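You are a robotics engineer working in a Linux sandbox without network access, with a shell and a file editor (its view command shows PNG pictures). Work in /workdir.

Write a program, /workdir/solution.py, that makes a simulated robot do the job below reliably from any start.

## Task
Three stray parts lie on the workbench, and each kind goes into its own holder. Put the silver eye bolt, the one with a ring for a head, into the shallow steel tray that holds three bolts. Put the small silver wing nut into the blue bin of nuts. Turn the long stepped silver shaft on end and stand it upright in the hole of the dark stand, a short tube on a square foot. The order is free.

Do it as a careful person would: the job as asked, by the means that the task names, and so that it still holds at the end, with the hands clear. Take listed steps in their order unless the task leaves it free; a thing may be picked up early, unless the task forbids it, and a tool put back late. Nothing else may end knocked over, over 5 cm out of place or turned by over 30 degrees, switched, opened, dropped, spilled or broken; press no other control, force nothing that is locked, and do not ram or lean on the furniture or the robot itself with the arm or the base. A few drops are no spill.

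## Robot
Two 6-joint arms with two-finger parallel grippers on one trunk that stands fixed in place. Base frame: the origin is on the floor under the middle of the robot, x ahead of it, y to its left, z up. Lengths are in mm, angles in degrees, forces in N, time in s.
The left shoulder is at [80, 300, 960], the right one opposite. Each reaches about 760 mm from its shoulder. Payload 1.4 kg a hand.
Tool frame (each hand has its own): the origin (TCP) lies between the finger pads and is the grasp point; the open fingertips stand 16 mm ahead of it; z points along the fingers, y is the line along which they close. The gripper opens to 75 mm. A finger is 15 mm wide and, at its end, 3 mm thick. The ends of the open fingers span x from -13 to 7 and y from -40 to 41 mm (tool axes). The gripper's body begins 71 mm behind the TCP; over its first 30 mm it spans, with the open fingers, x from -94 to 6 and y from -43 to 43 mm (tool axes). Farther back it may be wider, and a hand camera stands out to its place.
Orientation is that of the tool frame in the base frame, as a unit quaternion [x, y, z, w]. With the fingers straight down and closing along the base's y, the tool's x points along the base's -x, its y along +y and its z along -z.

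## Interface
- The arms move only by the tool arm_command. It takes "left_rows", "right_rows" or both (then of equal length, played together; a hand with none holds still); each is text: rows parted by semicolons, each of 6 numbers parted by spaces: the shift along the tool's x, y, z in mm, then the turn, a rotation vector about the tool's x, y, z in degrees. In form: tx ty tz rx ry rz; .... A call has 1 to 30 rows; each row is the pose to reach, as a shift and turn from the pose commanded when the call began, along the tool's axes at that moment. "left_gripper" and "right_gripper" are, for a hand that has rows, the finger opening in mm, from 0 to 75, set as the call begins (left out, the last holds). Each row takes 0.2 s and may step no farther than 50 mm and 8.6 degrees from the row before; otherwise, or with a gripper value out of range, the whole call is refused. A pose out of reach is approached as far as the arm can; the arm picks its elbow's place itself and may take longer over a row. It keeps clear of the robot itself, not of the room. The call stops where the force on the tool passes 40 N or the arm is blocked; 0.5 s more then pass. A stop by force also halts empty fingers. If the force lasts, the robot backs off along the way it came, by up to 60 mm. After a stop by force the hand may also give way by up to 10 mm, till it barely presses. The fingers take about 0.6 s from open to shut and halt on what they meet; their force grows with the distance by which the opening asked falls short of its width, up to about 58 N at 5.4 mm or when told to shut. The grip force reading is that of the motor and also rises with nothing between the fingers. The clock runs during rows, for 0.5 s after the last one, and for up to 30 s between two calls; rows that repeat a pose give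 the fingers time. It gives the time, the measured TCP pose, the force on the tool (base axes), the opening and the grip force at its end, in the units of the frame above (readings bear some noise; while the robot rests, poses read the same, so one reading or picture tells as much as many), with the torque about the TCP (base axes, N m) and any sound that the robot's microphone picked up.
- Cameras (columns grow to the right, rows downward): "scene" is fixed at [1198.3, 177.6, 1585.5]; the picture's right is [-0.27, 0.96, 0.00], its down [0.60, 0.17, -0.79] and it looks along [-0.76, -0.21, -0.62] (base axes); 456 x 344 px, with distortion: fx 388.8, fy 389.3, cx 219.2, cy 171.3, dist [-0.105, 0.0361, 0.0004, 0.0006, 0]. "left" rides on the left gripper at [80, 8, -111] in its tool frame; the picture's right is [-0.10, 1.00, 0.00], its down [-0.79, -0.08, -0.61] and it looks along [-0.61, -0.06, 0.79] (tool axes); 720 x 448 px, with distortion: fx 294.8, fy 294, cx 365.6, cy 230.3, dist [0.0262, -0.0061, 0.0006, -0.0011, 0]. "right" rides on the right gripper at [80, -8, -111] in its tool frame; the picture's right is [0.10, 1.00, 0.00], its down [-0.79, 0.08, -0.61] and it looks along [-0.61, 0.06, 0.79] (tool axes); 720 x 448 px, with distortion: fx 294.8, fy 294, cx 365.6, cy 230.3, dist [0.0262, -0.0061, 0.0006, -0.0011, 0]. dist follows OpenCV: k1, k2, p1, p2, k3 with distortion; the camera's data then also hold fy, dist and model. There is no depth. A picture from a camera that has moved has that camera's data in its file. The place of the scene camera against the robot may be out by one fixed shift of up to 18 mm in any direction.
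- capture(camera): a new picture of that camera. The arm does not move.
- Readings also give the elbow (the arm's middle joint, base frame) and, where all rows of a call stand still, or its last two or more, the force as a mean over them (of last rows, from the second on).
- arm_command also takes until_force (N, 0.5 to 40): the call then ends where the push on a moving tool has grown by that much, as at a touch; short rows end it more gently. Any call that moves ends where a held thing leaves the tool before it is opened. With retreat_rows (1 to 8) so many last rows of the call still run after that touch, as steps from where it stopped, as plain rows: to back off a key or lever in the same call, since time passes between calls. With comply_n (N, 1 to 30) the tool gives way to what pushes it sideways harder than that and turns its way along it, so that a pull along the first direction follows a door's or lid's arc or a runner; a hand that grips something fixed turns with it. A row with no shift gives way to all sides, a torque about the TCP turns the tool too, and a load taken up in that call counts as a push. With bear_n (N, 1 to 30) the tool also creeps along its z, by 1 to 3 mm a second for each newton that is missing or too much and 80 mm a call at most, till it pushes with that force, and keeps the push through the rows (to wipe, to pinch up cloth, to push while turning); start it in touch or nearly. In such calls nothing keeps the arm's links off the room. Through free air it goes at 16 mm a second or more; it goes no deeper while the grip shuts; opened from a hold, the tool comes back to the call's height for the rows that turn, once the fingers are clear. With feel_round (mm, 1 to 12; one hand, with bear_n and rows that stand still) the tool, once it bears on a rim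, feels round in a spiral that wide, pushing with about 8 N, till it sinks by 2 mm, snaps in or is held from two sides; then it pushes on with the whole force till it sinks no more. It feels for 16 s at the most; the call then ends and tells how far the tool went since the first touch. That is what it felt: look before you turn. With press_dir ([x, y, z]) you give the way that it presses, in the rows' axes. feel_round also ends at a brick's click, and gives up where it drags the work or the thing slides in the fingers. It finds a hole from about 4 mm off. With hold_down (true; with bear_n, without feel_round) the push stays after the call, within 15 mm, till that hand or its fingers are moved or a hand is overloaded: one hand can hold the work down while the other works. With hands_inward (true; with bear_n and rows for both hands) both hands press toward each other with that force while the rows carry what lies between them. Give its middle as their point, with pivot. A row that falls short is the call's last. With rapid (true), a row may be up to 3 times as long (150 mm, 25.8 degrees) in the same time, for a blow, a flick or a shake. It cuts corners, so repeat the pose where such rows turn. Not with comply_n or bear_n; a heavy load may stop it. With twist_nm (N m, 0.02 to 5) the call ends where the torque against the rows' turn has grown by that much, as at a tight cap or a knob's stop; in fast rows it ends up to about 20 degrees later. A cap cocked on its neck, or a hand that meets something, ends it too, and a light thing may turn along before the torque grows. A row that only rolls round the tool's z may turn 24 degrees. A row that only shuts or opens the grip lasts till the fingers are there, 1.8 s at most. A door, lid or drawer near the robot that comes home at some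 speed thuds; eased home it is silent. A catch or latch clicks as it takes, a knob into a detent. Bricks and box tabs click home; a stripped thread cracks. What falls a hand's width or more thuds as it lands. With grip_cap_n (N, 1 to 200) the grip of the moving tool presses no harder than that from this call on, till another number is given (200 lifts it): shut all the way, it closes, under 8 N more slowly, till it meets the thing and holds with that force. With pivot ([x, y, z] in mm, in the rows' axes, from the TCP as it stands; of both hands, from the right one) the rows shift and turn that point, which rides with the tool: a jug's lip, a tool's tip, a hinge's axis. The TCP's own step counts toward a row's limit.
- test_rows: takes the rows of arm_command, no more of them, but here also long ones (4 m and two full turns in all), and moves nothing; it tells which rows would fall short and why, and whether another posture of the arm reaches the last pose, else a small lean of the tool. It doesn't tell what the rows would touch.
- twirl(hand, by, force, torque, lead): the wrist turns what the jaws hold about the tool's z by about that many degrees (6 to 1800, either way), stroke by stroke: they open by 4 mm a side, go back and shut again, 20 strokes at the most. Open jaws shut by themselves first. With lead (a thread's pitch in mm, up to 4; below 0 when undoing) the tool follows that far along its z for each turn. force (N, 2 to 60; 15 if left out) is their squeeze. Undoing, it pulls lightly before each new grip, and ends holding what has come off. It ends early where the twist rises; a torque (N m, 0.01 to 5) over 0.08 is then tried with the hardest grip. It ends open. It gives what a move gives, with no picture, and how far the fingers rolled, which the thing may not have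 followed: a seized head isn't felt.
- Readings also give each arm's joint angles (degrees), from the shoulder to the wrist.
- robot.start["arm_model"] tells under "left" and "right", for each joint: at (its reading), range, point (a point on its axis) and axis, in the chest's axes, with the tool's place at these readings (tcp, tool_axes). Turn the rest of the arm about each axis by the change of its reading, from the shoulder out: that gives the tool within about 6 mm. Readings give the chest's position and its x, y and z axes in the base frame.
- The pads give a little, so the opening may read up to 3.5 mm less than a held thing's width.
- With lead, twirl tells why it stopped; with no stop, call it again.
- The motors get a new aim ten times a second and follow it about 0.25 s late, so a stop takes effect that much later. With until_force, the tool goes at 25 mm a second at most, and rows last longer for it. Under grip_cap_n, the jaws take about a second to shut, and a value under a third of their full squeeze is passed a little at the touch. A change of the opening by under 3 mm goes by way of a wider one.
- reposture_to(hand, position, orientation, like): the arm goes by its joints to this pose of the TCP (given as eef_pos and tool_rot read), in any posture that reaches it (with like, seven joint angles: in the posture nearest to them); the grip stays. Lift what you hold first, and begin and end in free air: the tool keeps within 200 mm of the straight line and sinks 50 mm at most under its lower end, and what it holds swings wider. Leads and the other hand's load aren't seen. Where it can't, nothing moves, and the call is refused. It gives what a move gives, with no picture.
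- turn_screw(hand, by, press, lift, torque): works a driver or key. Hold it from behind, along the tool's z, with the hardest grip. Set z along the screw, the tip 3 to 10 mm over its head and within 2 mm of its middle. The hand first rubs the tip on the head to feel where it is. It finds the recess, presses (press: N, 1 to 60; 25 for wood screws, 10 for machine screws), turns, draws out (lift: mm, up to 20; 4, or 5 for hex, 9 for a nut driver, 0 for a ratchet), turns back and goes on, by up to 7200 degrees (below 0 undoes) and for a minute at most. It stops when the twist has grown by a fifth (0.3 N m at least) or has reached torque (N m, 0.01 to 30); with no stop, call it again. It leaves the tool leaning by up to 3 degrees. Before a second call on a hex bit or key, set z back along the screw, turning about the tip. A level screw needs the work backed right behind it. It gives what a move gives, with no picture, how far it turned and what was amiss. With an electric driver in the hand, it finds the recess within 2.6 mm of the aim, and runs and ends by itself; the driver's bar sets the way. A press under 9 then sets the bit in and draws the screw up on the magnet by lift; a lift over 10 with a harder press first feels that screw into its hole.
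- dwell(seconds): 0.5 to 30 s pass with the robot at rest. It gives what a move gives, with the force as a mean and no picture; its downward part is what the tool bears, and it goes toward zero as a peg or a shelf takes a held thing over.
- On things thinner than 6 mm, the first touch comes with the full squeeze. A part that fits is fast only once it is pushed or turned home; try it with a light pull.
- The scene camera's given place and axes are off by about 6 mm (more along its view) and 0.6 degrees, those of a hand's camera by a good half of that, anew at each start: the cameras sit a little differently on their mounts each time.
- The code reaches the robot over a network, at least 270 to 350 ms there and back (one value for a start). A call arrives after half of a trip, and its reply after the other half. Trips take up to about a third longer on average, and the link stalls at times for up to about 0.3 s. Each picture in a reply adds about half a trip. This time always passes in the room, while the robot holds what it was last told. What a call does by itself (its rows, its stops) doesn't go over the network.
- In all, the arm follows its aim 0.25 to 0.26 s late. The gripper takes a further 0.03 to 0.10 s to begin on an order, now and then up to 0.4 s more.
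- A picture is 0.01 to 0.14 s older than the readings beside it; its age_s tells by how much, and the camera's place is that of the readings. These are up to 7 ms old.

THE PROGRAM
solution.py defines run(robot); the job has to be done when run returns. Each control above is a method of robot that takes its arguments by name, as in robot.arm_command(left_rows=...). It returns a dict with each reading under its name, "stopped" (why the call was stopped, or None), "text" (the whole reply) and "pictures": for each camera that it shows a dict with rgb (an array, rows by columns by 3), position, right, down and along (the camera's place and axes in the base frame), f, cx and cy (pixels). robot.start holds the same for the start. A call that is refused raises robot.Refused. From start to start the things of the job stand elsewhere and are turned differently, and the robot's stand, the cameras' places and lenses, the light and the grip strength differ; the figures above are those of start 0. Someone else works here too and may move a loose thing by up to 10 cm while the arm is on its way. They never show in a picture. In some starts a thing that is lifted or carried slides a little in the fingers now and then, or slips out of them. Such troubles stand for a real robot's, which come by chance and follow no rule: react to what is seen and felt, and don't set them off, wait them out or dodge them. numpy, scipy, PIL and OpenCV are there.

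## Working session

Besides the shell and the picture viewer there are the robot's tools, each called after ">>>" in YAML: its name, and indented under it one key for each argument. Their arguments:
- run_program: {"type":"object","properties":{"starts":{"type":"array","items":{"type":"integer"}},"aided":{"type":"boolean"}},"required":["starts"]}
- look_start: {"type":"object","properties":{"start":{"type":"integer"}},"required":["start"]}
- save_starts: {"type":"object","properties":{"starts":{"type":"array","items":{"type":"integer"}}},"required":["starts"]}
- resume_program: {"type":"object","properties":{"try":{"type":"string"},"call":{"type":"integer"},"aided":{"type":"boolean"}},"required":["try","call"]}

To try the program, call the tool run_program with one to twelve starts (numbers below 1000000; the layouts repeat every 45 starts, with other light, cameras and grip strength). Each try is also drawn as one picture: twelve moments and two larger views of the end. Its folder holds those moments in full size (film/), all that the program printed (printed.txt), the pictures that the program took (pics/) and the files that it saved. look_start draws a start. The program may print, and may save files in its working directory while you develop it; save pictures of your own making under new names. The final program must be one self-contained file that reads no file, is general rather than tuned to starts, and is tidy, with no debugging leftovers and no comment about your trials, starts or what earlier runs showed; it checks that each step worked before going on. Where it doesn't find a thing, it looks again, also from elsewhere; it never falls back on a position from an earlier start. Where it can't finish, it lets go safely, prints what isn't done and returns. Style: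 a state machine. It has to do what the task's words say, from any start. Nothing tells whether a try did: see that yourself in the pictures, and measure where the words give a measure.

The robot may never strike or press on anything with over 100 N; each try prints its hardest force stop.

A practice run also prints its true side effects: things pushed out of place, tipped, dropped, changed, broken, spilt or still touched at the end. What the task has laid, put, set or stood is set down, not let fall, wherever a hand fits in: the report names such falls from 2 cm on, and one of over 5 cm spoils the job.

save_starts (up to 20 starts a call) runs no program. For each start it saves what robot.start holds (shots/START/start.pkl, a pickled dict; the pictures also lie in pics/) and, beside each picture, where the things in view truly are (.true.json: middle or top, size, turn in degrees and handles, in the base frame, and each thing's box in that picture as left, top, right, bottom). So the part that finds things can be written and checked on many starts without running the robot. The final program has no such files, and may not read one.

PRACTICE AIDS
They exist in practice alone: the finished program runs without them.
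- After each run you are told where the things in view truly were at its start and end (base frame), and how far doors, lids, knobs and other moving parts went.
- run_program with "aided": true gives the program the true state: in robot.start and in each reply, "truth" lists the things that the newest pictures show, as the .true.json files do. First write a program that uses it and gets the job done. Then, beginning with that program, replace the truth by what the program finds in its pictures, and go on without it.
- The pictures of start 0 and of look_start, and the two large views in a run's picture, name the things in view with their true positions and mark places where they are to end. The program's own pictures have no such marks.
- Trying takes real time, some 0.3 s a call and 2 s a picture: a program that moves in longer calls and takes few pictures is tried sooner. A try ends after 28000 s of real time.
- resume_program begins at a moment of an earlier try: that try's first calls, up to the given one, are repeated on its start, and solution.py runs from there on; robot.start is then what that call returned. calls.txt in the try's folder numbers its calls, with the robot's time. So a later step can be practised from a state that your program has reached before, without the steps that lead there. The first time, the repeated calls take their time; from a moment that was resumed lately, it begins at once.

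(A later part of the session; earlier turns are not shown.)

```bash
cd /workdir && cat src/40_things.py src/50_plan.py
```

```text
# ---------------------------------------------------------------- finding things

SEARCHED = (430, 920, -500, 420)
BLURS = (3.5, 1.6, 0.7)


@dataclass(eq=False)
class Thing:
    shape: Shape
    pose: Frame
    match: float = 0.0
    views: tuple = ()

    @property
    def centre(self):
        return self.pose.place(np.array([self.shape.centre], float))[..., 0, :]

    @property
    def balls(self):
        return self.pose.place(self.shape.balls[:, :3]), self.shape.balls[:, 3]

    def at(self, frame):
        """The thing, whose pose is given in a frame, in the base frame."""
        return Thing(self.shape, frame @ self.pose)

    def distance(self, points):
        return self.shape.distance((points - self.pose.origin) @ self.pose.axes)

    def hides(self, points, eye):
        return self.shape.hides(*((place - self.pose.origin) @ self.pose.axes for place in (points, eye)))


@lru_cache(maxsize=10)
def materials(view):
    """For each pixel: how unlike the bench it is, and how like each colour of the things."""
    colour = np.log(blur(view.rgb.astype(np.float32), 0.7) + 8)
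    tone = np.dstack([colour.mean(-1), colour[..., 0] - colour[..., 2], np.ones(view.wood.shape, np.float32)])
    known = cv2.resize(tone * view.wood[..., None], None, fx=0.25, fy=0.25, interpolation=cv2.INTER_AREA)
    bench = cv2.resize(blur(known, 7) + 1e-3 * known.mean((0, 1)) + 1e-9, tuple(view.size))
    darker, cooler = (bench[..., i] / bench[..., 2] - tone[..., i] for i in (0, 1))
    glare = cv2.morphologyEx((view.rgb.min(-1) > 215).astype(np.uint8), cv2.MORPH_OPEN, np.ones((7, 7), np.uint8))
    strange = np.clip(np.hypot(darker / 0.4, cooler / 0.2) * 1.5 - 0.5, 0, 1) * (1 - glare)
    strange = cv2.morphologyEx(strange, cv2.MORPH_CLOSE, np.ones((3, 3), np.uint8))
    blue = np.clip((-tone[..., 1] - 0.25) / 0.2, 0, 1)
    grey = (1 - blue) * np.clip((0.2 + cooler) / 0.15, 0, 1)
    images = {"strange": strange, "blue": blue, "steel": grey * np.clip((1.9 - darker) / 0.5, 0, 1),
              "dark": grey * np.clip((darker - 0.5) / 0.3, 0, 1)}
    return {name: (1 + 254 * image).astype(np.uint8) * (view.depth == 255) for name, image in images.items()}


@lru_cache(maxsize=10)
def edge_fields(view):
    """The picture's edges as unit vectors of twice their normal's angle, for each of BLURS."""
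    colour = np.log(blur(view.rgb.astype(np.float32), 0.7) + 12)
    tone = np.dstack([colour.mean(-1), colour[..., 0] - colour[..., 2]])
    across, down = cv2.Sobel(tone, -1, 1, 0, scale=1 / 8), cv2.Sobel(tone, -1, 0, 1, scale=1 / 8)
    field = np.dstack([(across ** 2 - down ** 2).sum(-1), (2 * across * down).sum(-1)])
    field /= cv2.dilate(length(field), np.ones((3, 3), np.uint8))[..., None] + 0.04 ** 2
    return [(np.tanh(blur(field, sigma) * max(1, 0.7 * sigma)) * 127).astype(np.int8) for sigma in BLURS]


def contour(thing, view, others=()):
    """The points of a thing's outline that a view sees, in the thing's frame; their normals; the share seen."""
    eye = (view.camera.origin - thing.pose.origin) @ thing.pose.axes
    places, along, radius = np.split(thing.shape.outline, [3, 6], 1)
    normal = np.cross(along, places - eye)
    points = places + normal / length(normal)[:, None] * radius
    facing = ~thing.shape.hides(points, eye)
    points, along = points[facing], along[facing]
    placed = thing.pose.place(points)
    shown = view.shows(placed)
    for other in others:
        shown &= ~other.hides(placed, view.camera.origin)
    step = view.project(thing.pose.place(points + along)[shown]) - view.project(placed[shown])
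    angle = 2 * np.arctan2(step[:, 0], -step[:, 1])
    return points[shown], np.stack([np.cos(angle), np.sin(angle)], -1) * length(step)[:, None], shown.mean()


def slide(pose, change):
    """A pose moved in the plane of the bench by x, y and yaw."""
    return Frame(pose.origin + change * (1, 1, 0), turn(2, change[..., 2]) @ pose.axes)


def fit(thing, views, others=(), stages=(0, 1, 2), move=slide, spread=None):
    """Moves a thing till its outline lies on the edges in the views; match tells how well it does in the best two."""
    views = tuple(view for view in views if contour(thing, view, others)[2] > 0.3)
    spread = np.array([6, 6, 480 / max(thing.shape.reach, 30)] if spread is None else spread)
    count = len(spread)
    for stage in stages:
        probes = move(thing.pose, np.vstack([np.zeros(count), np.eye(count)]))
        terms = []
        for view in views:
            points, normals = contour(thing, view, others)[:2]
            pixels = view.project(probes.place(points)).astype(np.float32).reshape(count + 1, -1)
            if len(points) > 5:
                field = edge_fields(view)[stage].astype(np.float32)
                terms.append((field, pixels[0], pixels[1:] - pixels[0], normals.ravel().astype(np.float32) / 127))
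        if not terms:
            return Thing(thing.shape, thing.pose)
        sizes = np.array([length(term[3].reshape(-1, 2)).sum() * 127 for term in terms])

        def responses(changes):
            return np.array([
                cv2.remap(field, (start + changes.astype(np.float32) @ slope).reshape(len(changes), -1, 2), None,
                          cv2.INTER_LINEAR).reshape(len(changes), -1) @ normals for field, start, slope, normals in terms])

        def cost(changes):
            return 0.002 * ((changes / spread) ** 2).sum(-1) - responses(changes).sum(0) / sizes.sum()

        tries = np.stack(table(*[np.linspace(-1, 1, 5 if count == 3 else 3)] * count), -1) * spread / 2.5 ** stage
        change = evolve(cost, tries, spread / 2.5 ** stage / 2, count, 4, 15)[0]
        match = np.sort(responses(change[None])[:, 0] / sizes)[-2:].mean()
        thing = Thing(thing.shape, move(thing.pose, change), float(match), views)
    return thing


def fit_hanging(shaft, views):
    """Fits the upright shaft by the place of its lower end and by its lean."""
    def move(pose, change):
        end = Frame((95, 0, 16))
        return (pose @ end).nudged(np.c_[change.reshape(-1, 5), np.zeros(change.size // 5)].reshape(*change.shape[:-1], 6)) @ end.inverse()
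    shaft = fit(shaft, views, (), (0,), move, (12, 12, 8, 4, 4))
    return fit(shaft, views, (), (0, 1, 2), move, (5, 5, 5, 2, 2))


def candidates(shape, views, others, area, count=16):
    """Places where the views leave room for a thing: none sees wood through it, but some do around it."""
    step = 3.0 if shape.reach > 60 else 2.0
    reach = np.arange(-int(shape.reach / step) - 5, int(shape.reach / step) + 6) * step
    yaws = np.arange(0, shape.period, np.clip(600 / shape.reach, 6, 20))
    points = bench_grid(area, step)
    score = np.zeros((len(yaws),) + points.shape[:2], np.float32)
    for level, section in shape.levels:
        points[..., 2] = BENCH + level
        strange, colour = (np.array([view.sample(materials(view)[name], points) for view in views])
                           for name in ("strange", shape.colour))
        solid = (strange.sum(0, np.float32) / 255 / np.maximum((strange > 0).sum(0, np.float32), 1)) ** 2
        free = np.ones_like(solid)
        for other in others:
            free *= other.distance(points - (0, 0, level - other.shape.levels[0][1])) > 3
        body, around = solid * colour.max(0) / 255 * free, solid * free
        for sheet, yaw in zip(score, yaws):
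            x, y = np.meshgrid(reach, reach, indexing="ij")
            gap = shape.distance(np.stack([x, y, np.full_like(x, section)], -1) @ turn(2, yaw))
            inside, band = gap <= 0, (gap > 2) & (gap < 9)
            sheet += cv2.filter2D(body, -1, inside / inside.sum()) - cv2.filter2D(around, -1, band / band.sum())
    found = []
    for _ in range(count):
        k, i, j = np.unravel_index(score.argmax(), score.shape)
        if score[k, i, j] < 0.15 * len(shape.levels):
            break
        found.append(Thing(shape, on_bench(*points[i, j, :2], yaws[k]), score[k, i, j]))
        alike = abs((yaws - yaws[k] + shape.period / 2) % shape.period - shape.period / 2) < 25
        near = int(max(8, shape.reach / 5) / step)
        score[alike, max(i - near, 0):i + near + 1, max(j - near, 0):j + near + 1] = 0
    return found


def find(shapes, views, others=(), area=SEARCHED):
    """The best match for a thing anywhere in an area of the bench, or None."""
    found = [fit(thing, views, (), (0, 1)) for shape in shapes for thing in candidates(shape, views, others, area)]
    found = [fit(thing, views, others, (1, 2)) for thing in sorted(found, key=lambda thing: -thing.match)[:4]]
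    return max(found, key=lambda thing: thing.match, default=None)


def scan(shape, box, views, count):
    """The best matches for a shape on the floor of the tray or bin, found by trying it all over."""
    x, y = table(*[np.arange(11 - half, half - 9, 3) for half in box.shape.floor[:2]])
    yaws = np.arange(0, shape.period, np.clip(450 / shape.reach, 10, 20))
    poses = box.pose @ Frame(np.c_[x, y, x * 0 + box.shape.floor[2]], turn(2, yaws)[:, None])
    middles = Thing(shape, poses[0]).centre
    views = [view for view in views if view.arm is not None]
    score, weight = np.zeros(poses.origin.shape[:2]), 0.3
    for view in views:
        seen = view.shows(middles) & ~box.hides(middles, view.camera.origin)
        if seen.any():
            field = edge_fields(view)[1].astype(np.float32) / 127
            seen = seen * 250 / length(view.camera.origin - box.pose.origin)
            weight += seen
            typical = np.flatnonzero(seen)[length(middles[seen > 0] - middles[seen > 0].mean(0)).argmin()]
            for sheet, row in zip(score, poses):
                points, normals = contour(Thing(shape, row[typical]), view)[:2]
                if len(points) > 5:
                    sheet += (view.sample(field, row.place(points)) * normals).sum((1, 2)) / length(normals).sum() * seen
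    places, radii = Thing(shape, box.pose.inverse() @ poses).balls
    score *= (abs(places[..., :2]) + radii[:, None] < box.shape.floor[:2]).all((-1, -2)) / weight
    found = []
    while len(found) < count and score.max() > 0.05:
        best = np.unravel_index(score.argmax(), score.shape)
        found.append(fit(Thing(shape, poses[best]), views, [box], (1, 2)))
        score[:, Thing(shape, poses[best]).distance(middles) < 9] = 0
    return sorted(found, key=lambda thing: -thing.match)


def contents(box, views):
    shape, most = CONTENTS[box.shape]
    return [thing for thing in scan(shape, box, views, most + 3)[:most] if thing.match > shape.least_match]


class Bench:
    """How far each place is from the bench's edge and from things of no known shape."""

    STEP = 4

    def __init__(self, views, things):
        points = bench_grid(SEARCHED, self.STEP)
        strange = np.array([view.sample(materials(view)["strange"], points) for view in views])
        for image, view in zip(strange, views):
            for thing in things:
                image[thing.hides(points, view.camera.origin)] = 0
        free = ((strange > 0) & (strange < 128)).sum(0) >= np.maximum(0.4 * (strange > 0).sum(0), 1)
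        for thing in things:
            free |= thing.distance(points + (0, 0, thing.shape.levels[0][1])) < 14
        free = cv2.morphologyEx(free.astype(np.uint8), cv2.MORPH_CLOSE, np.ones((5, 5), np.uint8))
        free = cv2.copyMakeBorder(free, 1, 1, 1, 1, cv2.BORDER_CONSTANT, value=0)
        inner, outer = (cv2.distanceTransform(mask, cv2.DIST_L2, 5) for mask in (free, 1 - free))
        self.room = (inner - outer) * self.STEP

    def margin(self, points):
        cells = ((points[..., 1::-1] - SEARCHED[2::-2]) / self.STEP + 1).astype(np.float32)
        return cv2.remap(self.room, cells, None, cv2.INTER_LINEAR, borderMode=cv2.BORDER_REPLICATE)
# ---------------------------------------------------------------- planning

@dataclass(eq=False)
class Pinch:
    """How a lying part may be gripped across its length, and which grips suit its job best."""
    opening: float
    widths: tuple
    along: tuple
    bite: float
    askew: float
    bank: float = 0.0
    gap: float = 0.0
    ideal: tuple = ((8, 0, 28, 0), (8, 180, 28, 0))

    @property
    def ranges(self):
        return [self.along, (-90, 270), (-35, 50), (-self.bank, self.bank)]

    @property
    def loose(self):
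        return self.widths[1] + 6


PINCHES = {"eye bolt": Pinch(40, (4, 10), (5, 16), 12, 30), "wing nut": Pinch(44, (7, 16), (0, 0), 9, 32),
           "shaft": Pinch(48, (27, 42), (-18, 5), 5, 2, 18, 2, ((-15, 180, 0, -8), (-15, 180, 3, -14)))}
SHAFT_END = Pinch(44, (21, 28), (58, 80), 6, 3, 22, 2)
HOLDERS = {"eye bolt": "tray", "wing nut": "bin", "shaft": "stand"}
HOLE_BOTTOM, HOLE_DEPTH = 8.0, 40.0
SOUND = 8.0


def attitude(heading, tilt, bank=0.0):
    """Axes of a tool that points down, tilted towards a heading and banked about it."""
    return turn(2, heading) @ turn(0, bank) @ turn(1, 180 - tilt)


def lowest_tip(tools, opening):
    tips = np.array([(x, side * (opening / 2 + 2), 16) for x in (-8, 5.5) for side in (1, -1)])
    return tools.place(tips)[..., 2].min(-1)


def raised(frames, heights):
    return frames.shifted(np.multiply.outer(heights, UP))


def shortfall(value, wanted, unit):
    return (np.maximum(wanted - value, 0) / unit) ** 2


def upright(stand, heading, height):
    """Poses of the shaft with its round end at a height over the bottom of the stand's hole."""
    hole = Frame(stand.pose.origin, turn(2, heading) @ turn(1, 90))
    return raised(hole, HOLE_BOTTOM + height) @ Frame((-95, 0, -16))


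def grip_poses(part, pinch, choice):
    """Tool poses for choices of place along a part, heading, tilt and bank; the part in the tool; the cost."""
    along, heading, tilt, bank = np.moveaxis(choice, -1, 0)
    along, bank = np.clip(along, *pinch.along), np.clip(bank, -pinch.bank, pinch.bank)
    straight = np.round(heading / 180) * 180
    middle = np.stack(np.broadcast_arrays(along, *part.shape.centre[1:]), -1)
    tools = [part.pose @ Frame(middle, attitude(h, tilt, bank)) @ Frame((0, 0, -pinch.bite)) for h in (heading, straight)]
    rise = np.maximum(BENCH + pinch.gap - lowest_tip(tools[0], pinch.opening), 0)
    cost = ((heading - straight) / pinch.askew) ** 4 + (tilt / 42) ** 4 + (rise / 4) ** 2 + (bank / 15) ** 2
    return raised(tools[0], rise), Thing(part.shape, raised(tools[1], rise).inverse() @ part.pose), cost


class Planner:
    """Rates and chooses the poses and paths of one arm among the things and the other arm."""

    def __init__(self, arm, things, other_arm):
        self.arm, self.other_arm = arm, other_arm
        self.obstacles = [Thing(replace(thing.shape, solids=thing.shape.solids[1:]), thing.pose)
                          if thing.shape in CONTENTS else thing for thing in things]
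        self.random = np.random.default_rng(0)

    def gaps(self, middles, radii):
        """Distances of balls from the nearest thing, as far as they are small."""
        low = middles[..., 2] - radii < BENCH + 240
        points = middles[low]
        nearest = np.full(len(points), 80.0)
        for thing in self.obstacles:
            near = np.flatnonzero(abs(points[:, 0] - thing.pose.origin[0]) < thing.shape.reach + 45)
            near = near[abs(points[near, 1] - thing.pose.origin[1]) < thing.shape.reach + 45]
            nearest[near] = np.minimum(nearest[near], thing.distance(points[near]))
        gaps = np.full(low.shape, 80.0)
        gaps[low] = nearest
        return gaps - radii

    def strain(self, tools):
        return shortfall(self.arm.slack(self.arm.true_joints(tools)), 7, 2.2)

    def cost(self, tools, opening, loads=()):
        """Cost of working poses, with loads given as balls, for nearness to things and to the joints' limits."""
        cost = self.strain(tools)
        fair = cost < 12
        middles, radii = self.arm.balls(tools[fair], opening)
        gaps = [np.minimum(self.gaps(middles, radii), middles[..., 2] - BENCH - radii + 14 * (radii < 5))]
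        gaps = np.concatenate(gaps + [self.gaps(places[fair], sizes) for places, sizes in loads], -1)
        crowding = shortfall(gaps, 11, 4) + 3 * np.maximum(3 - gaps, 0)
        cost[fair] += np.minimum((crowding ** 3).sum(-1) ** (1 / 3), 100)
        return cost + 100 * ~fair

    def clearance(self, tools, opening, held):
        """Least distance of the arm and its load from the things, the bench and the other arm."""
        middles, radii = self.arm.balls(tools, opening, held)
        gaps = np.minimum(self.gaps(middles, radii), middles[..., 2] - BENCH - radii).min(-1)
        stout, (others, sizes) = (radii > 10) | (radii < 2), self.other_arm
        for other, size in zip(others[(sizes > 10) | (sizes < 2)], sizes[(sizes > 10) | (sizes < 2)]):
            gaps = np.minimum(gaps, (length(middles[..., stout, :] - other) - radii[stout]).min(-1) - size - 15)
        return gaps

    def scatter(self, ranges, count):
        low, high = np.array(ranges, float).T
        return self.random.uniform(low, high, (count, len(low))), (high - low) / 9

    def taking(self, part, pinch, choice):
        tools, held, cost = grip_poses(part, pinch, choice)
        tips = Arm.HAND[Arm.HAND[:, 3] < 3]
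        widths = np.linspace(pinch.widths[0], pinch.opening, 3, endpoint=False)
        closing = [(tools.place(tips[:, :3] + np.outer(tips[:, 4], (0, width, 0))), tips[:, 3]) for width in widths]
        return tools, held, cost + self.cost(tools, pinch.opening, closing)

    def laying(self, held, box, choice):
        """Tool poses that lay a held part into a box, for choices of x, y, heading, tilt, bank and fall."""
        shape, opening = held.shape, PINCHES[held.shape.name].loose
        x, y = np.clip(choice[:, :2], 15 - box.shape.floor[:2], box.shape.floor[:2] - 15).T
        heading, tilt, bank, fall = choice[:, 2:].T
        floor = box.pose.origin[2] + box.shape.floor[2]
        tools = Frame(box.pose.place(np.c_[x, y, x * 0]), attitude(heading, tilt, bank))
        tools = tools.shifted(tools.origin - held.at(tools).centre)
        middles, radii = held.at(tools).balls
        lowest = np.minimum(lowest_tip(tools, opening) + 2, (middles[..., 2] - radii).min(-1))
        tools = raised(tools, floor + np.maximum(fall, 0) - lowest)
        part = held.at(tools)
        drop = part.centre[:, 2] - floor - shape.centre[2]
        flat = Frame(part.centre - np.outer(drop, UP), turn(2, part.pose.yaw)) @ Frame(-np.array(shape.centre))
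        cost = shortfall(-drop, 0, 14) + (bank / 45) ** 2
        return tools, cost + self.cost(tools, opening, [part.balls, Thing(shape, flat).balls])

    def placing(self, held, holder, choice):
        """Tool poses that put a held part into its holder, and their cost."""
        if holder.shape is not STAND:
            return self.laying(held, holder, choice)
        tools = upright(holder, choice[:, 0], 0.0) @ held.pose.inverse()
        return tools, self.cost(tools, PINCHES["shaft"].opening) + self.strain(raised(tools, HOLE_DEPTH + 15))

    def place_choices(self, holder):
        if holder.shape is STAND:
            return self.scatter([(0, 360)], 500)
        x, y = holder.shape.floor[:2] - 15
        return self.scatter([(-x, x), (-y, y), (-130, 130), (-25, 60), (-40, 40), (-20, 40)], 15000)

    def place(self, held, holder, near=None):
        """The best choice for putting a held part into its holder, anywhere or near a given one, and its cost."""
        tries, spread = self.place_choices(holder)
        if near is not None:
            tries, spread = near + self.random.standard_normal((300, len(near))) * spread / 6, spread / 4
        return evolve(lambda choice: self.placing(held, holder, choice)[1], tries, spread, 9, 20, 20)

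    def grips(self, part, pinch):
        """A hundred promising choices of grip, the best first, their spread and their least cost."""
        tries, spread = self.scatter(pinch.ranges, 4000)
        tries[:, 1] = np.round(tries[:, 1] / 180) * 180 + self.random.normal(0, pinch.askew, len(tries))
        spread[1] = pinch.askew / 2
        costs = self.taking(part, pinch, tries)[2]
        return tries[np.argsort(costs)[:100]], spread, costs.min()

    def job(self, part, holder):
        """The best choices of grip and of place for bringing a part to its holder, and their cost."""
        pinch = PINCHES[part.shape.name]

        def whole(choice):
            held, cost = self.taking(part, pinch, choice[:, :4])[1:]
            return cost + self.placing(held, holder, choice[:, 4:])[1]

        grips, grip_spread, least = self.grips(part, pinch)
        if least > 5 * SOUND:
            return None, np.inf
        places, spread = self.place_choices(holder)
        which = np.arange(len(places)) % len(grips)
        held, costs = self.taking(part, pinch, grips)[1:]
        costs = costs[which] + self.placing(Thing(part.shape, held.pose[which]), holder, places)[1]
        tries = np.c_[grips[which], places][np.argsort(costs)[:40]]
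        return evolve(whole, tries, np.r_[grip_spread, spread], 11, 30, 20)

    def shift(self, part, pinch, taker, bench):
        """The best choices of grip and of x, y and yaw for moving a part to where the taker grips it well."""
        dragged, final = part.shape is SHAFT, PINCHES[part.shape.name]

        def whole(choice):
            held, cost = self.taking(part, pinch, choice[:, :4])[1:]
            there = Thing(part.shape, slide(part.pose, choice[:, 4:]))
            cost += self.cost(there.pose @ held.pose.inverse(), pinch.opening, [there.balls])
            cost += np.min([taker.taking(there, final, np.tile(ideal, (len(choice), 1)))[2] for ideal in final.ideal], 0)
            middles, radii = there.balls
            cost += shortfall((bench.margin(middles) - radii).min(-1), 15, 8)
            for share in (0.25, 0.5, 0.75) if dragged else ():
                passing = Thing(part.shape, slide(part.pose, choice[:, 4:] * share))
                cost += shortfall(self.gaps(*passing.balls).min(-1), 0, 1)
            return cost + length(choice[:, 4:]) / (8 if dragged else 150)

        grips, grip_spread, least = self.grips(part, pinch)
        if least > 5 * SOUND:
            return None, np.inf
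        moves, spread = self.scatter([(-90, 90), (-90, 90), (-60, 60)] if dragged else [(-150, 150), (-220, 220), (-90, 90)], 2000)
        moves *= self.random.uniform(0.2, 1, (len(moves), 1))
        return evolve(whole, np.c_[np.resize(grips, (len(moves), 4)), moves], np.r_[grip_spread, spread], 9, 15, 20)

    def way_out(self, tool, opening, held, height):
        """Tool poses from a working pose up by a height, along the roomiest of several ways."""
        back, lean = table((0, 0.4, 0.8), (0, 0.06, 0.12, 0.2))
        steps = np.linspace(0, height, 9)[:, None, None]
        outward = (tool.origin - self.arm.base) * (1, 1, 0)
        way = UP + np.outer(back, tool.axes[:, 2] * (1, 1, 0)) / min(tool.axes[2, 2], -0.5)
        swing = steps * np.outer(lean, np.cross(outward / length(outward), UP))
        tools = Frame(tool.origin + steps * way, spin(swing.reshape(-1, 3)).reshape(9, -1, 3, 3) @ tool.axes)
        cost = self.cost(tools, opening, [] if held is None else [held.at(tools).balls]).mean(0) + lean + 0.2 * abs(back - 0.4)
        return tools[:, cost.argmin()]

    def route(self, start, end, opening, held):
        """Corners of a path between two joint vectors, lifted at the shoulder as far as is needed."""
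        lifts = np.stack(table(*[(0, 4, 9, 15, 22, 30)] * 2), -1)
        corners = np.tile([start, start, end, end], (len(lifts), 1, 1))
        corners[:, 1:3, 1] -= lifts
        q = np.concatenate([np.linspace(corners[:, i], corners[:, i + 1], count)[1:] for i, count in enumerate((4, 20, 4))])
        gaps = self.clearance(self.arm.true_tool(q), opening, held)[:-1]
        cost = shortfall(gaps, 35, 8).mean(0) + shortfall(gaps.min(0), 15, 3) + lifts.sum(-1) / 20
        return corners[cost.argmin(), 1:]

    def viewpoint(self, points, distance, slope, earlier, opening, held):
        """A tool pose whose camera sees the points from about that far and steep, unlike earlier views; its cost."""
        middle = points.mean(0)

        def cameras(choice):
            bearing, steep, far, roll, up, side = choice.T
            sight = turn(2, bearing) @ turn(1, 90 + steep)
            aside = turn(2, roll) @ turn(0, -np.clip(up, 12, 26)) @ turn(1, np.clip(side, -25, 25))
            return Frame(middle - sight[..., 2] * far[:, None], sight @ aside)

        def cost(choice):
            camera = cameras(choice)
            tools = camera @ self.arm.seat().inverse()
            cost = self.strain(tools) + ((choice[:, 1] - slope) / 25) ** 2 + ((choice[:, 2] - distance) / 80) ** 2
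            sight = (camera.origin - middle) / abs(choice[:, 2:3])
            for view in earlier:
                cost += 5 * np.exp(4 * (sight @ (view.camera.origin - middle) / length(view.camera.origin - middle) - 1))
            fair = np.argsort(cost)[:400]
            eyes = camera.origin[fair, None]
            hidden = np.any([thing.hides(points + 0 * eyes, eyes) for thing in self.obstacles], 0).mean(-1)
            others, sizes = self.other_arm
            beside = length(np.cross(others - middle, sight[fair, None])) - sizes
            hidden += np.any((beside < 10) & (sight[fair] @ (others - middle).T > 45), -1)
            cost[fair] += 15 * hidden + shortfall(self.clearance(tools[fair], opening, held), 35, 6) - 1000
            return cost + 1000

        tries, spread = self.scatter([(-130, 130), (10, 88), (distance - 50, distance + 150), (-180, 180), (12, 26), (-25, 25)], 8000)
        choice, least = evolve(cost, tries, spread / 2, 4, 8, 20)
        return cameras(choice[None])[0] @ self.arm.seat().inverse(), least
```

```bash
cd /workdir; cat build.py dev/tail.py dev/proxy.py dev/lg dev/cm.py; ls runs dev
```

```text
import glob,sys,re
text='\n\n'.join(open(f).read().strip('\n')+'\n' for f in sorted(glob.glob('/workdir/src/*.py')))
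open('/workdir/dev/core.py','w').write(text+'\n\ndef log(*a): pass\n')
if 'final' in sys.argv: open('/workdir/solution.py','w').write(re.sub(r'(?m)^ *log\(.*\n','',text))
else: open('/workdir/solution.py','w').write(text+open('/workdir/dev/tail.py').read())


import sys, traceback; sys.path.insert(0,'/workdir/dev')
from proxy import Proxy
def show(a):
    if isinstance(a,Thing): return f"<{a.centre[0]:.1f} {a.centre[1]:.1f} {a.centre[2]:.0f} y{a.pose.yaw:.0f} m{a.match:.2f} v{len(a.views)}>"
    if isinstance(a,(float,np.floating)): return f"{a:.2f}"
    return a
def log(*a): PROXY.note('>',*map(show,a))
def run(robot):
    global PROXY
    PROXY=Proxy(robot)
    try: Job(PROXY).run()
    except Exception: PROXY.note(traceback.format_exc()); raise
    finally: PROXY.save()
import pickle,time,sys,numpy as np
class Proxy:
    def __init__(s,robot):
        s.r=robot; s.start=robot.start; s.Refused=robot.Refused; s.LOG=[('start',{},robot.start)]; s.f=open('calls.log','w'); s.t=time.time()
    def note(s,*a):
        with np.printoptions(precision=1,suppress=True,linewidth=200): print(*a,file=s.f,flush=True)
    def __getattr__(s,name):
        def call(**k):
            t=time.time()
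            try: r=getattr(s.r,name)(**k)
            except s.Refused as e: s.note(name,'REFUSED',e); raise
            s.LOG.append((name,k,dict(r)))
            h='left' if ('left_rows' in k or k.get('hand')=='left') else 'right'
            if name=='capture': s.note(f'#{len(s.LOG)-1}',name,k['camera'],f'cpu {t-s.t:.1f}')
            else:
                extra=[l for l in r['text'].split('\n') if not l.startswith(('time','left_','right_','chest','left joints','right joints'))]
                s.note(f'#{len(s.LOG)-1}',name[:5],h[0],'n',k.get(h+'_rows','').count(';')+1,{a:b for a,b in k.items() if 'rows' not in a and a not in('orientation','like')},'t',r.get('time'),f'cpu {t-s.t:.1f}','pos',r.get(h+'_eef_pos'),'F',r.get(h+'_wrist_force'),'w',r.get(h+'_gripper_width'),r.get(h+'_grasp_force'),*extra)
            s.t=time.time()
            return r
        return call
    def save(s): pickle.dump(s.LOG,open('log.pkl','wb'))
#!/bin/bash
# lg RUN [from-regex] : compact log
sed -E 's/ \{\}//; s/ cpu 0\.[0-9]//; s/arm_c //; s/ F \[[^]]*\]//; s/\[ +/[/g; s/ +/ /g; s/(left|right)_gripper/g/' /workdir/runs/$1/calls.log | cut -c1-${W:-170}
from data import *
run,a,b=sys.argv[1],int(sys.argv[2]),int(sys.argv[3]); side=sys.argv[4] if len(sys.argv)>4 else 'left'
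L=pickle.load(open(f'/workdir/runs/{run}/log.pkl','rb')); A=Arm(L[0][2],side); cmd=A.read(L[0][2])
for i,(n,k,x) in enumerate(L):
    if side+'_rows' not in k: continue
    R=np.array([r.split() for r in k[side+'_rows'].split(';')],float); cmd=cmd@Frame(R[-1,:3],spin(R[-1,3:])); m=A.read(x)
    if a<=i<=b: print(i,len(R),'t',x['time'],'meas',m.origin,'cmd-meas',m.change_to(cmd),'dq',A.joints(cmd)-A.joints(m),'F',x[side+'_wrist_force'],x[side+'_gripper_width'],(x['stopped'] or '')[:50])
    if x['stopped']: cmd=m
dev:
__pycache__
ba.py
cm.py
core.py
data.py
ex.py
f.py
kin.py
lg
meas.py
mont.py
pl.py
proxy.py
py
reg.py
tail.py
vis.py

runs:
003_start0
004_start0
004_start4
005_start0
005_start13
005_start4
006_start0
007_start0
008_start0
008_start1
008_start2
008_start3
008_start4
008_start5
008_start6
008_start7
009_start0
009_start1
```

```bash
cd /workdir && dev/lg 009_start0 | tail -75; cat dev/data.py
```

```text
#113 l n 3 t 338.7 pos [516.3, 159.8, 881.4] w 25.6 57.4
> drag [-7.5 0.5 1.5 -0.2 1.7 0.9]
#114 l n 2 t 340.0 pos [515.1, 160.1, 881.1] w 25.6 58.2
> drag [-6.3 0.2 1.8 -0.2 2.5 0.9]
#115 l n 2 t 341.2 pos [514.1, 160.0, 880.6] w 25.6 57.8
> drag [-5.3 0.3 2.3 -0.2 3.2 1.1]
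#116 l n 2 t 342.4 pos [512.7, 160.2, 881.0] w 25.6 58.3
> drag [-3.9 0.1 1.9 -0. 3.7 1. ]
#117 l n 2 t 343.6 pos [510.3, 160.6, 880.4] w 25.6 58.1
> drag [-1.5 -0.3 2.5 -0.3 3.6 0.4]
#118 l n 2 t 344.8 pos [512.2, 160.1, 880.5] w 25.6 57.9
> STATE let_lie shaft
#119 l n 5 {'g': 44.0} t 346.9 pos [510.8, 160.5, 880.4] w 44.4 0.1
#120 l n 9 t 349.5 pos [506.7, 164.7, 941.0] w 44.4 0.1
#121 capture left
> lies <513.7 226.0 876 y-85 m0.26 v1>
> STATE plan shaft
> job left [-22.4 180.4 -5.9 -6.4 197.3] 0.34
> STATE approach shaft
#122 l n 30 {'g': 75.0} t 361.8 cpu 4.8 pos [503.8, 253.2, 935.6] w 75.0 0.1
#123 capture left
> confirm shaft <514.1 225.7 876 y-86 m0.27 v1> <504.9 224.3 876 y-89 m0.34 v1> 12.07
#124 capture scene cpu 2.8
> peek left [468.2 299.8 975.8] 3.09
#125 l n 30 {'g': 75.0} t 373.4 cpu 1.0 pos [461.8, 305.7, 970.1] w 75.0 0.1
#126 capture left
> peek right [499.1 129.6 1006.2] 3.64
#127 r n 24 {'g': 75.0} t 382.4 cpu 3.0 pos [491.2, 137.9, 1026.7] w 74.8 0.0
#128 capture right
> search shaft <504.8 224.1 876 y-90 m0.33 v4>
> STATE plan shaft
> job left [-16.5 180. 0.2 -0. 178.9] 0.00
> STATE approach shaft
#129 r n 24 {'g': 75.0} t 394.9 cpu 6.4 pos [386.0, -324.1, 1077.8] w 74.8 0.0
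#130 l n 30 {'g': 75.0} t 402.1 pos [499.2, 249.6, 941.9] w 75.0 0.0
#131 capture left
> confirm shaft <504.9 224.1 876 y-90 m0.34 v4> <504.6 223.8 876 y-89 m0.31 v1> 0.76
> STATE grasp shaft
#132 l n 2 {'g': 48.0} t 406.8 cpu 3.0 pos [499.4, 249.1, 941.7] w 48.0 0.1
#133 l n 5 t 408.6 pos [499.9, 248.9, 916.2] w 48.0 0.0
#134 l n 3 t 410.0 pos [496.8, 250.3, 893.4] w 48.0 0.0
#135 l n 2 t 411.3 pos [499.4, 250.1, 895.0] w 48.0 0.0
#136 l n 3 t 412.8 pos [500.8, 250.6, 883.2] w 48.0 0.0
#137 l n 2 t 414.0 pos [501.1, 250.7, 882.2] w 48.0 0.1
#138 l n 2 t 415.2 pos [498.7, 250.3, 878.4] w 48.0 0.1
> reach [0.7 -0.2 2.6 0.2 -0.1 0. ]
#139 l n 5 {'g': 0.0} t 417.2 pos [499.1, 250.3, 877.6] w 32.0 57.4
> width 32.00
> STATE lift shaft
#140 l n 3 t 418.6 pos [497.4, 249.0, 879.2] w 32.0 58.6
#141 l n 9 t 421.3 pos [497.4, 249.9, 927.1] w 32.0 57.8
> STATE carry shaft
> STATE raise_shaft shaft
#142 l n 28 t 428.6 pos [729.2, 102.8, 1057.7] w 32.0 58.1
#143 l n 4 t 430.7 pos [725.3, 103.8, 1009.7] w 31.4 58.3 stops so far: 1 stopped in row 4 (left hand): the arm was blocked; the commanded pose is now the measured one
> STATE recover shaft
> recover 31.40
#144 l n 2 t 431.9 pos [725.4, 103.8, 1009.7] w 31.5 58.4 stops so far: 1
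#145 l n 5 {'g': 75.0} t 434.1 pos [725.2, 104.0, 1009.3] w 75.2 0.2 left hand out of reach, approached as far as the arm can: row 1 (row 1: the arm can't take that pose 
#146 l n 19 {'g': 75.0} t 439.0 pos [382.5, 333.2, 1093.1] w 75.2 0.0 stops so far: 1
#147 capture scene
> peek left [674.8 171.7 1010.8] 0.56
#148 l n 17 {'g': 75.0} t 444.8 cpu 1.2 pos [679.4, 181.6, 1012.9] w 75.2 0.1 stops so far: 1
#149 capture left
> peek right [659.6 39.6 979.7] 3.59
#150 r n 26 {'g': 75.0} t 457.2 cpu 5.7 pos [652.9, 48.8, 996.6] w 74.8 0.1 stops so far: 1
#151 capture right
> search shaft <845.9 78.2 876 y150 m0.28 v3>
> STATE plan shaft
> job left None inf
> shift left None inf 0.00
> STATE choose shaft
> STATE finish shaft
#152 l n 17 {'g': 75.0} t 467.5 cpu 5.6 pos [380.8, 330.6, 1087.8] w 75.2 0.0 stops so far: 1
#153 r n 26 {'g': 75.0} t 473.7 pos [388.1, -324.2, 1079.8] w 74.8 0.1 stops so far: 1
import sys,pickle,json,os,glob,time; sys.path.insert(0,'/workdir/dev')
from core import *
np.set_printoptions(precision=1,suppress=True,linewidth=200)
NAMES={'eye bolt':'bolt','wing nut':'nut','layshaft':'shaft','bolt tray':'tray','parts bin':'bin','shaft stand':'stand'}
def truth(n,all=False):
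    out={}; rest=[]
    for f in sorted(glob.glob(f'/workdir/shots/{n%45}/pics/*.true.json')):
        for t in json.load(open(f))['things']:
            if t['name'] in NAMES: out[NAMES[t['name']]]=(*t['centre'][:2],t['yaw'])
            else: rest.append(t)
    if 'shaft' in out: out['shaft']=(out['shaft'][0],out['shaft'][1],-90)
    return (out,rest) if all else out
def survey(run,upto=None,verbose=False):
    L=pickle.load(open(f'/workdir/runs/{run}/log.pkl','rb')); st=L[0][2]
    arms={s:Arm(st,s) for s in SIDES}; pic=st['pictures']['scene']; cal=Calibration(arms.values(),View(pic,camera_frame(pic))); last=st; views=[cal.scene]
    for n,k,r in L[1:upto]:
        if n!='capture':
            if 'left_eef_pos' in r: last=r
            continue
        c=k['camera']
        if c=='scene': views.append(View(r['pictures'][c],cal.scene.camera)); continue
        a=arms[c]; q=a.joints(a.read(last)); v=View(r['pictures'][c],a.true_tool(q)@a.seat(),a,q); t=time.time(); cal.add(v,last[c+'_gripper_width']>74); views.append(v)
        if verbose: print(c,v.tied,round(time.time()-t,1))
    for v in views:
        if v.arm is None: v.camera=cal.scene.camera
        elif not v.tied: v.camera=v.arm.true_tool(v.q)@v.arm.seat()
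    return cal,views
def cached(run):
    f=f'/tmp/cache_{run}.pkl'
    if not os.path.exists(f):
        cal,views=survey(run); pickle.dump([(v.arm.side if v.arm else 'scene',dict(rgb=v.rgb,f=v.focal[0],fy=v.focal[1],cx=v.middle[0],cy=v.middle[1],dist=v.lens),v.camera.origin.copy(),v.camera.axes.copy(),v.tied,v.arm,v.q) for v in views],open(f,'wb'))
    out=[]
    for s,p,o,a,t,arm,q in pickle.load(open(f,'rb')):
        v=View(p,Frame(o,a),arm,q,[arm.balls(Frame(o,a)@arm.seat().inverse(),75)] if arm else []); v.tied=t; v.name=s; out.append(v)
    return out
def crop(v,point,mm,px=200,img=None,marks=()):
    """upright, look-at crop"""
    z=np.array(point)-v.camera.origin; d=length(z); z=z/d; x=np.cross(z,UP); x/=length(x); y=np.cross(z,x)
    g=(np.arange(px)-px/2+.5)*mm/px; P=point+g[None,:,None]*x+g[:,None,None]*y
    im=cv2.remap(v.rgb if img is None else img,v.project(P).astype(np.float32),None,cv2.INTER_CUBIC); im=np.ascontiguousarray(im[...,::-1])
    for pts,col in marks:
        r=np.reshape(pts,(-1,3))-v.camera.origin; u=np.c_[r@x,r@y]/(r@z)[:,None]*d*px/mm+px/2
        for a,b in u: cv2.circle(im,(int(a),int(b)),1 if px>250 else 0,col,-1)
    return im
def sees(v,p):
    u=v.project(np.array(p,float)); return 5<u[0]<v.size[0]-5 and 5<u[1]<(v.size[1]-5 if v.arm is None else 300)
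def grid(ims,cols,out='/tmp/m.png'):
    ims=list(ims)
    while len(ims)%cols: ims.append(ims[0]*0)
    cv2.imwrite(out,np.vstack([np.hstack(ims[i:i+cols]) for i in range(0,len(ims),cols)]))
SH=dict(bin=BIN,stand=STAND,tray=TRAY,shaft=SHAFT,bolt=BOLT,nut=NUT)
def found(n): return {k:Thing(s,Frame(*p)) for (k,s),p in zip(SH.items(),pickle.load(open('/tmp/found.pkl','rb'))[n])}
def world(n):
    tr,rest=truth(n,True); T={SH[k].name:Thing(SH[k],on_bench(*tr[k])) for k in SH if k in tr}
    t=T['tray'].pose.origin; T['shaft']=Thing(SHAFT,on_bench(t[0]-91,t[1]-20,-90))
    C=[Thing(FLANGE_BOLT,on_bench(t[0]+a,t[1]+b,0,2)) for a,b in((-19,-27),(-9,0),(1,27))]
    rng=np.random.default_rng(n)
    C+=[Thing(HEX_NUT,T['bin'].pose@Frame((x+rng.uniform(-6,6),y+rng.uniform(-6,6),4))) for x,y in [(a,b) for a in(-45,0,45) for b in(-80,-45,-10)]+[(-45,25)]]
    st=pickle.load(open(f'/workdir/shots/{n}/start.pkl','rb'))
    return T,C,{s:Arm(st,s) for s in SIDES}
```

```bash
cd /workdir && dev/py dev/cm.py 009_start0 100 130; ls runs/009_start0 runs/009_start0/film runs/009_start0/pics | head -80
```

```text
100 2 t 297.6 meas [513.5 165.6 882. ] cmd-meas [-1.6 -1.   0.3  0.1  0.4 -0.1] dq [-0.2  0.1 -0.3  0.6  0.  -0.1] F [-5.3, 1.0, -1.5] 24.9 
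101 5 t 299.6 meas [513.  165.3 882.2] cmd-meas [-1.1 -0.7  0.1  0.1  0.4 -0.1] dq [-0.1  0.2 -0.5  0.6  0.  -0. ] F [-0.8, -0.8, 0.0] 43.6 
102 9 t 302.3 meas [510.7 165.  943.6] cmd-meas [ 0.4 -0.7  7.8 -0.4 -0.9 -0.1] dq [-0.  -0.8 -0.3  0.2  0.2  0. ] F [-1.7, 0.7, -2.2] 43.6 
104 29 t 323.7 meas [517.5 166.6 945.5] cmd-meas [-0.  -2.5 -4.3 -0.2  0.4 -0.6] dq [-0.2  0.6 -0.1 -0.1  0.4  0.4] F [-2.7, 0.8, 0.4] 74.8 
106 2 t 328.0 meas [517.5 166.2 945.1] cmd-meas [-0.  -2.2 -3.7 -0.2  0.4 -0.7] dq [-0.1  0.6 -0.2  0.   0.4  0.5] F [-5.8, 2.2, -1.7] 43.8 
107 5 t 329.8 meas [517.2 164.1 915.4] cmd-meas [ 0.2 -2.1 -3.2  0.1  0.4 -0.4] dq [-0.2  0.9 -0.8  0.4  0.   0.2] F [-2.5, 1.0, -0.7] 43.8 
108 3 t 331.2 meas [517.8 160.6 897.3] cmd-meas [-0.4 -1.2 -2.4  0.2  0.6 -0.2] dq [-0.2  1.  -1.3  0.9  0.   0.1] F [1.5, -0.6, -0.1] 43.8 
109 3 t 332.6 meas [517.8 158.7 886. ] cmd-meas [-0.5 -0.3 -5.7  0.1  0.7  0.1] dq [-0.   0.9 -0.4  0.2  0.1 -0.1] F [-2.5, 1.4, 1.1] 43.8 
110 2 t 333.9 meas [517.4 159.7 882.9] cmd-meas [-0.5 -0.3 -5.   0.   0.3  0.1] dq [-0.   0.3  0.6 -0.6  0.1 -0.1] F [-2.2, 1.5, 0.2] 43.8 
111 5 t 336.1 meas [517.9 159.  881.4] cmd-meas [-1.   0.4 -3.5 -0.   0.4  0.1] dq [ 0.1  0.2  0.5 -0.3  0.2  0. ] F [-3.7, 1.9, 0.2] 25.6 
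112 2 t 337.3 meas [518.2 160.2 881.8] cmd-meas [ 0.3  3.2  6.   1.  -0.7  0.2] dq [-0.  -0.7 -0.1  0.4 -1.2 -0.2] F [1.5, -0.7, -1.0] 25.6 
113 3 t 338.7 meas [516.3 159.8 881.4] cmd-meas [-6.4  3.9  6.1  1.   1.   1. ] dq [-0.  -0.6 -0.2  1.9 -0.7 -1. ] F [8.5, -2.4, 0.6] 25.6 
114 2 t 340.0 meas [515.1 160.1 881.1] cmd-meas [-10.3   3.9   6.4   1.    1.8   1.3] dq [-0.1 -0.7 -0.   2.6 -0.4 -1.4] F [8.1, -1.5, -0.3] 25.6 
115 2 t 341.2 meas [514.1 160.  880.6] cmd-meas [-13.7   4.1   6.9   1.    2.4   1.8] dq [-0.1 -0.9  0.2  3.2 -0.2 -1.9] F [8.3, -2.3, -0.9] 25.6 
116 2 t 342.4 meas [512.7 160.2 881. ] cmd-meas [-15.9   4.1   6.4   1.2   2.9   2.1] dq [-0.2 -0.9  0.2  3.5 -0.3 -2.3] F [8.4, -2.2, -0.1] 25.6 
117 2 t 343.6 meas [510.3 160.6 880.4] cmd-meas [-16.2   3.8   7.    1.    2.8   1.8] dq [-0.2 -1.2  0.6  3.3 -0.1 -2. ] F [7.7, -1.8, -0.1] 25.6 
118 2 t 344.8 meas [512.2 160.1 880.5] cmd-meas [-1.9  0.5 -0.1  0.2  0.5 -0. ] dq [-0.   0.1 -0.1  0.6  0.   0. ] F [-5.6, 3.0, -1.6] 25.6 
119 5 t 346.9 meas [510.8 160.5 880.4] cmd-meas [-0.5  0.1 -0.   0.2  0.2 -0. ] dq [-0.   0.1 -0.2  0.3 -0.1 -0. ] F [2.1, -1.1, 1.2] 44.4 
120 9 t 349.5 meas [506.7 164.7 941. ] cmd-meas [ 2.3  0.5  8.5 -0.3 -1.3 -0.2] dq [ 0.1 -0.8 -0.5  0.  -0.   0.3] F [0.5, -1.1, -2.7] 44.4 
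122 30 t 361.8 meas [503.8 253.2 935.6] cmd-meas [-0.3  2.2  4.7 -0.  -0.6  0.4] dq [ 0.3 -0.8  0.3 -0.1  0.  -0.1] F [5.1, 0.3, -0.5] 75.0 
125 30 t 373.4 meas [461.8 305.7 970.1] cmd-meas [ 0.3 -0.3  2.2 -0.3 -0.6 -0.4] dq [ 0.1 -0.5  0.3 -0.3  0.5  0.4] F [4.0, 0.7, 1.0] 75.0 
130 30 t 402.1 meas [499.2 249.6 941.9] cmd-meas [ 0.6  0.4 -1.6  0.3  0.2  0.1] dq [-0.   0.4 -0.4  0.2 -0.3 -0.1] F [-3.6, 0.8, -1.1] 75.0 
runs/009_start0:
calls.log
calls.txt
film
film.png
log.pkl
pics
printed.txt
solution.py

runs/009_start0/film:
00_0s.png
01_24s.png
02_54s.png
03_93s.png
04_115s.png
05_154s.png
06_183s.png
07_231s.png
08_276s.png
09_341s.png
10_417s.png
11_474s.png

runs/009_start0/pics:
000_left.json
000_left.png
000_right.json
000_right.png
000_scene.json
000_scene.png
005_left.json
005_left.png
007_left.json
007_left.png
010_left.json
010_left.png
013_left.json
013_left.png
017_right.json
017_right.png
020_right.json
020_right.png
023_right.json
023_right.png
026_right.json
026_right.png
029_scene.json
029_scene.png
032_left.json
032_left.png
044_left.json
044_left.png
057_left.json
057_left.png
060_left.json
060_left.png
078_left.json
078_left.png
082_right.json
082_right.png
094_right.json
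094_right.png
112_right.json
112_right.png
116_left.json
116_left.png
130_left.json
130_left.png
133_left.json
133_left.png
150_left.json
150_left.png
153_left.json
153_left.png
154_scene.json
154_scene.png
156_left.json
156_left.png
158_right.json
```

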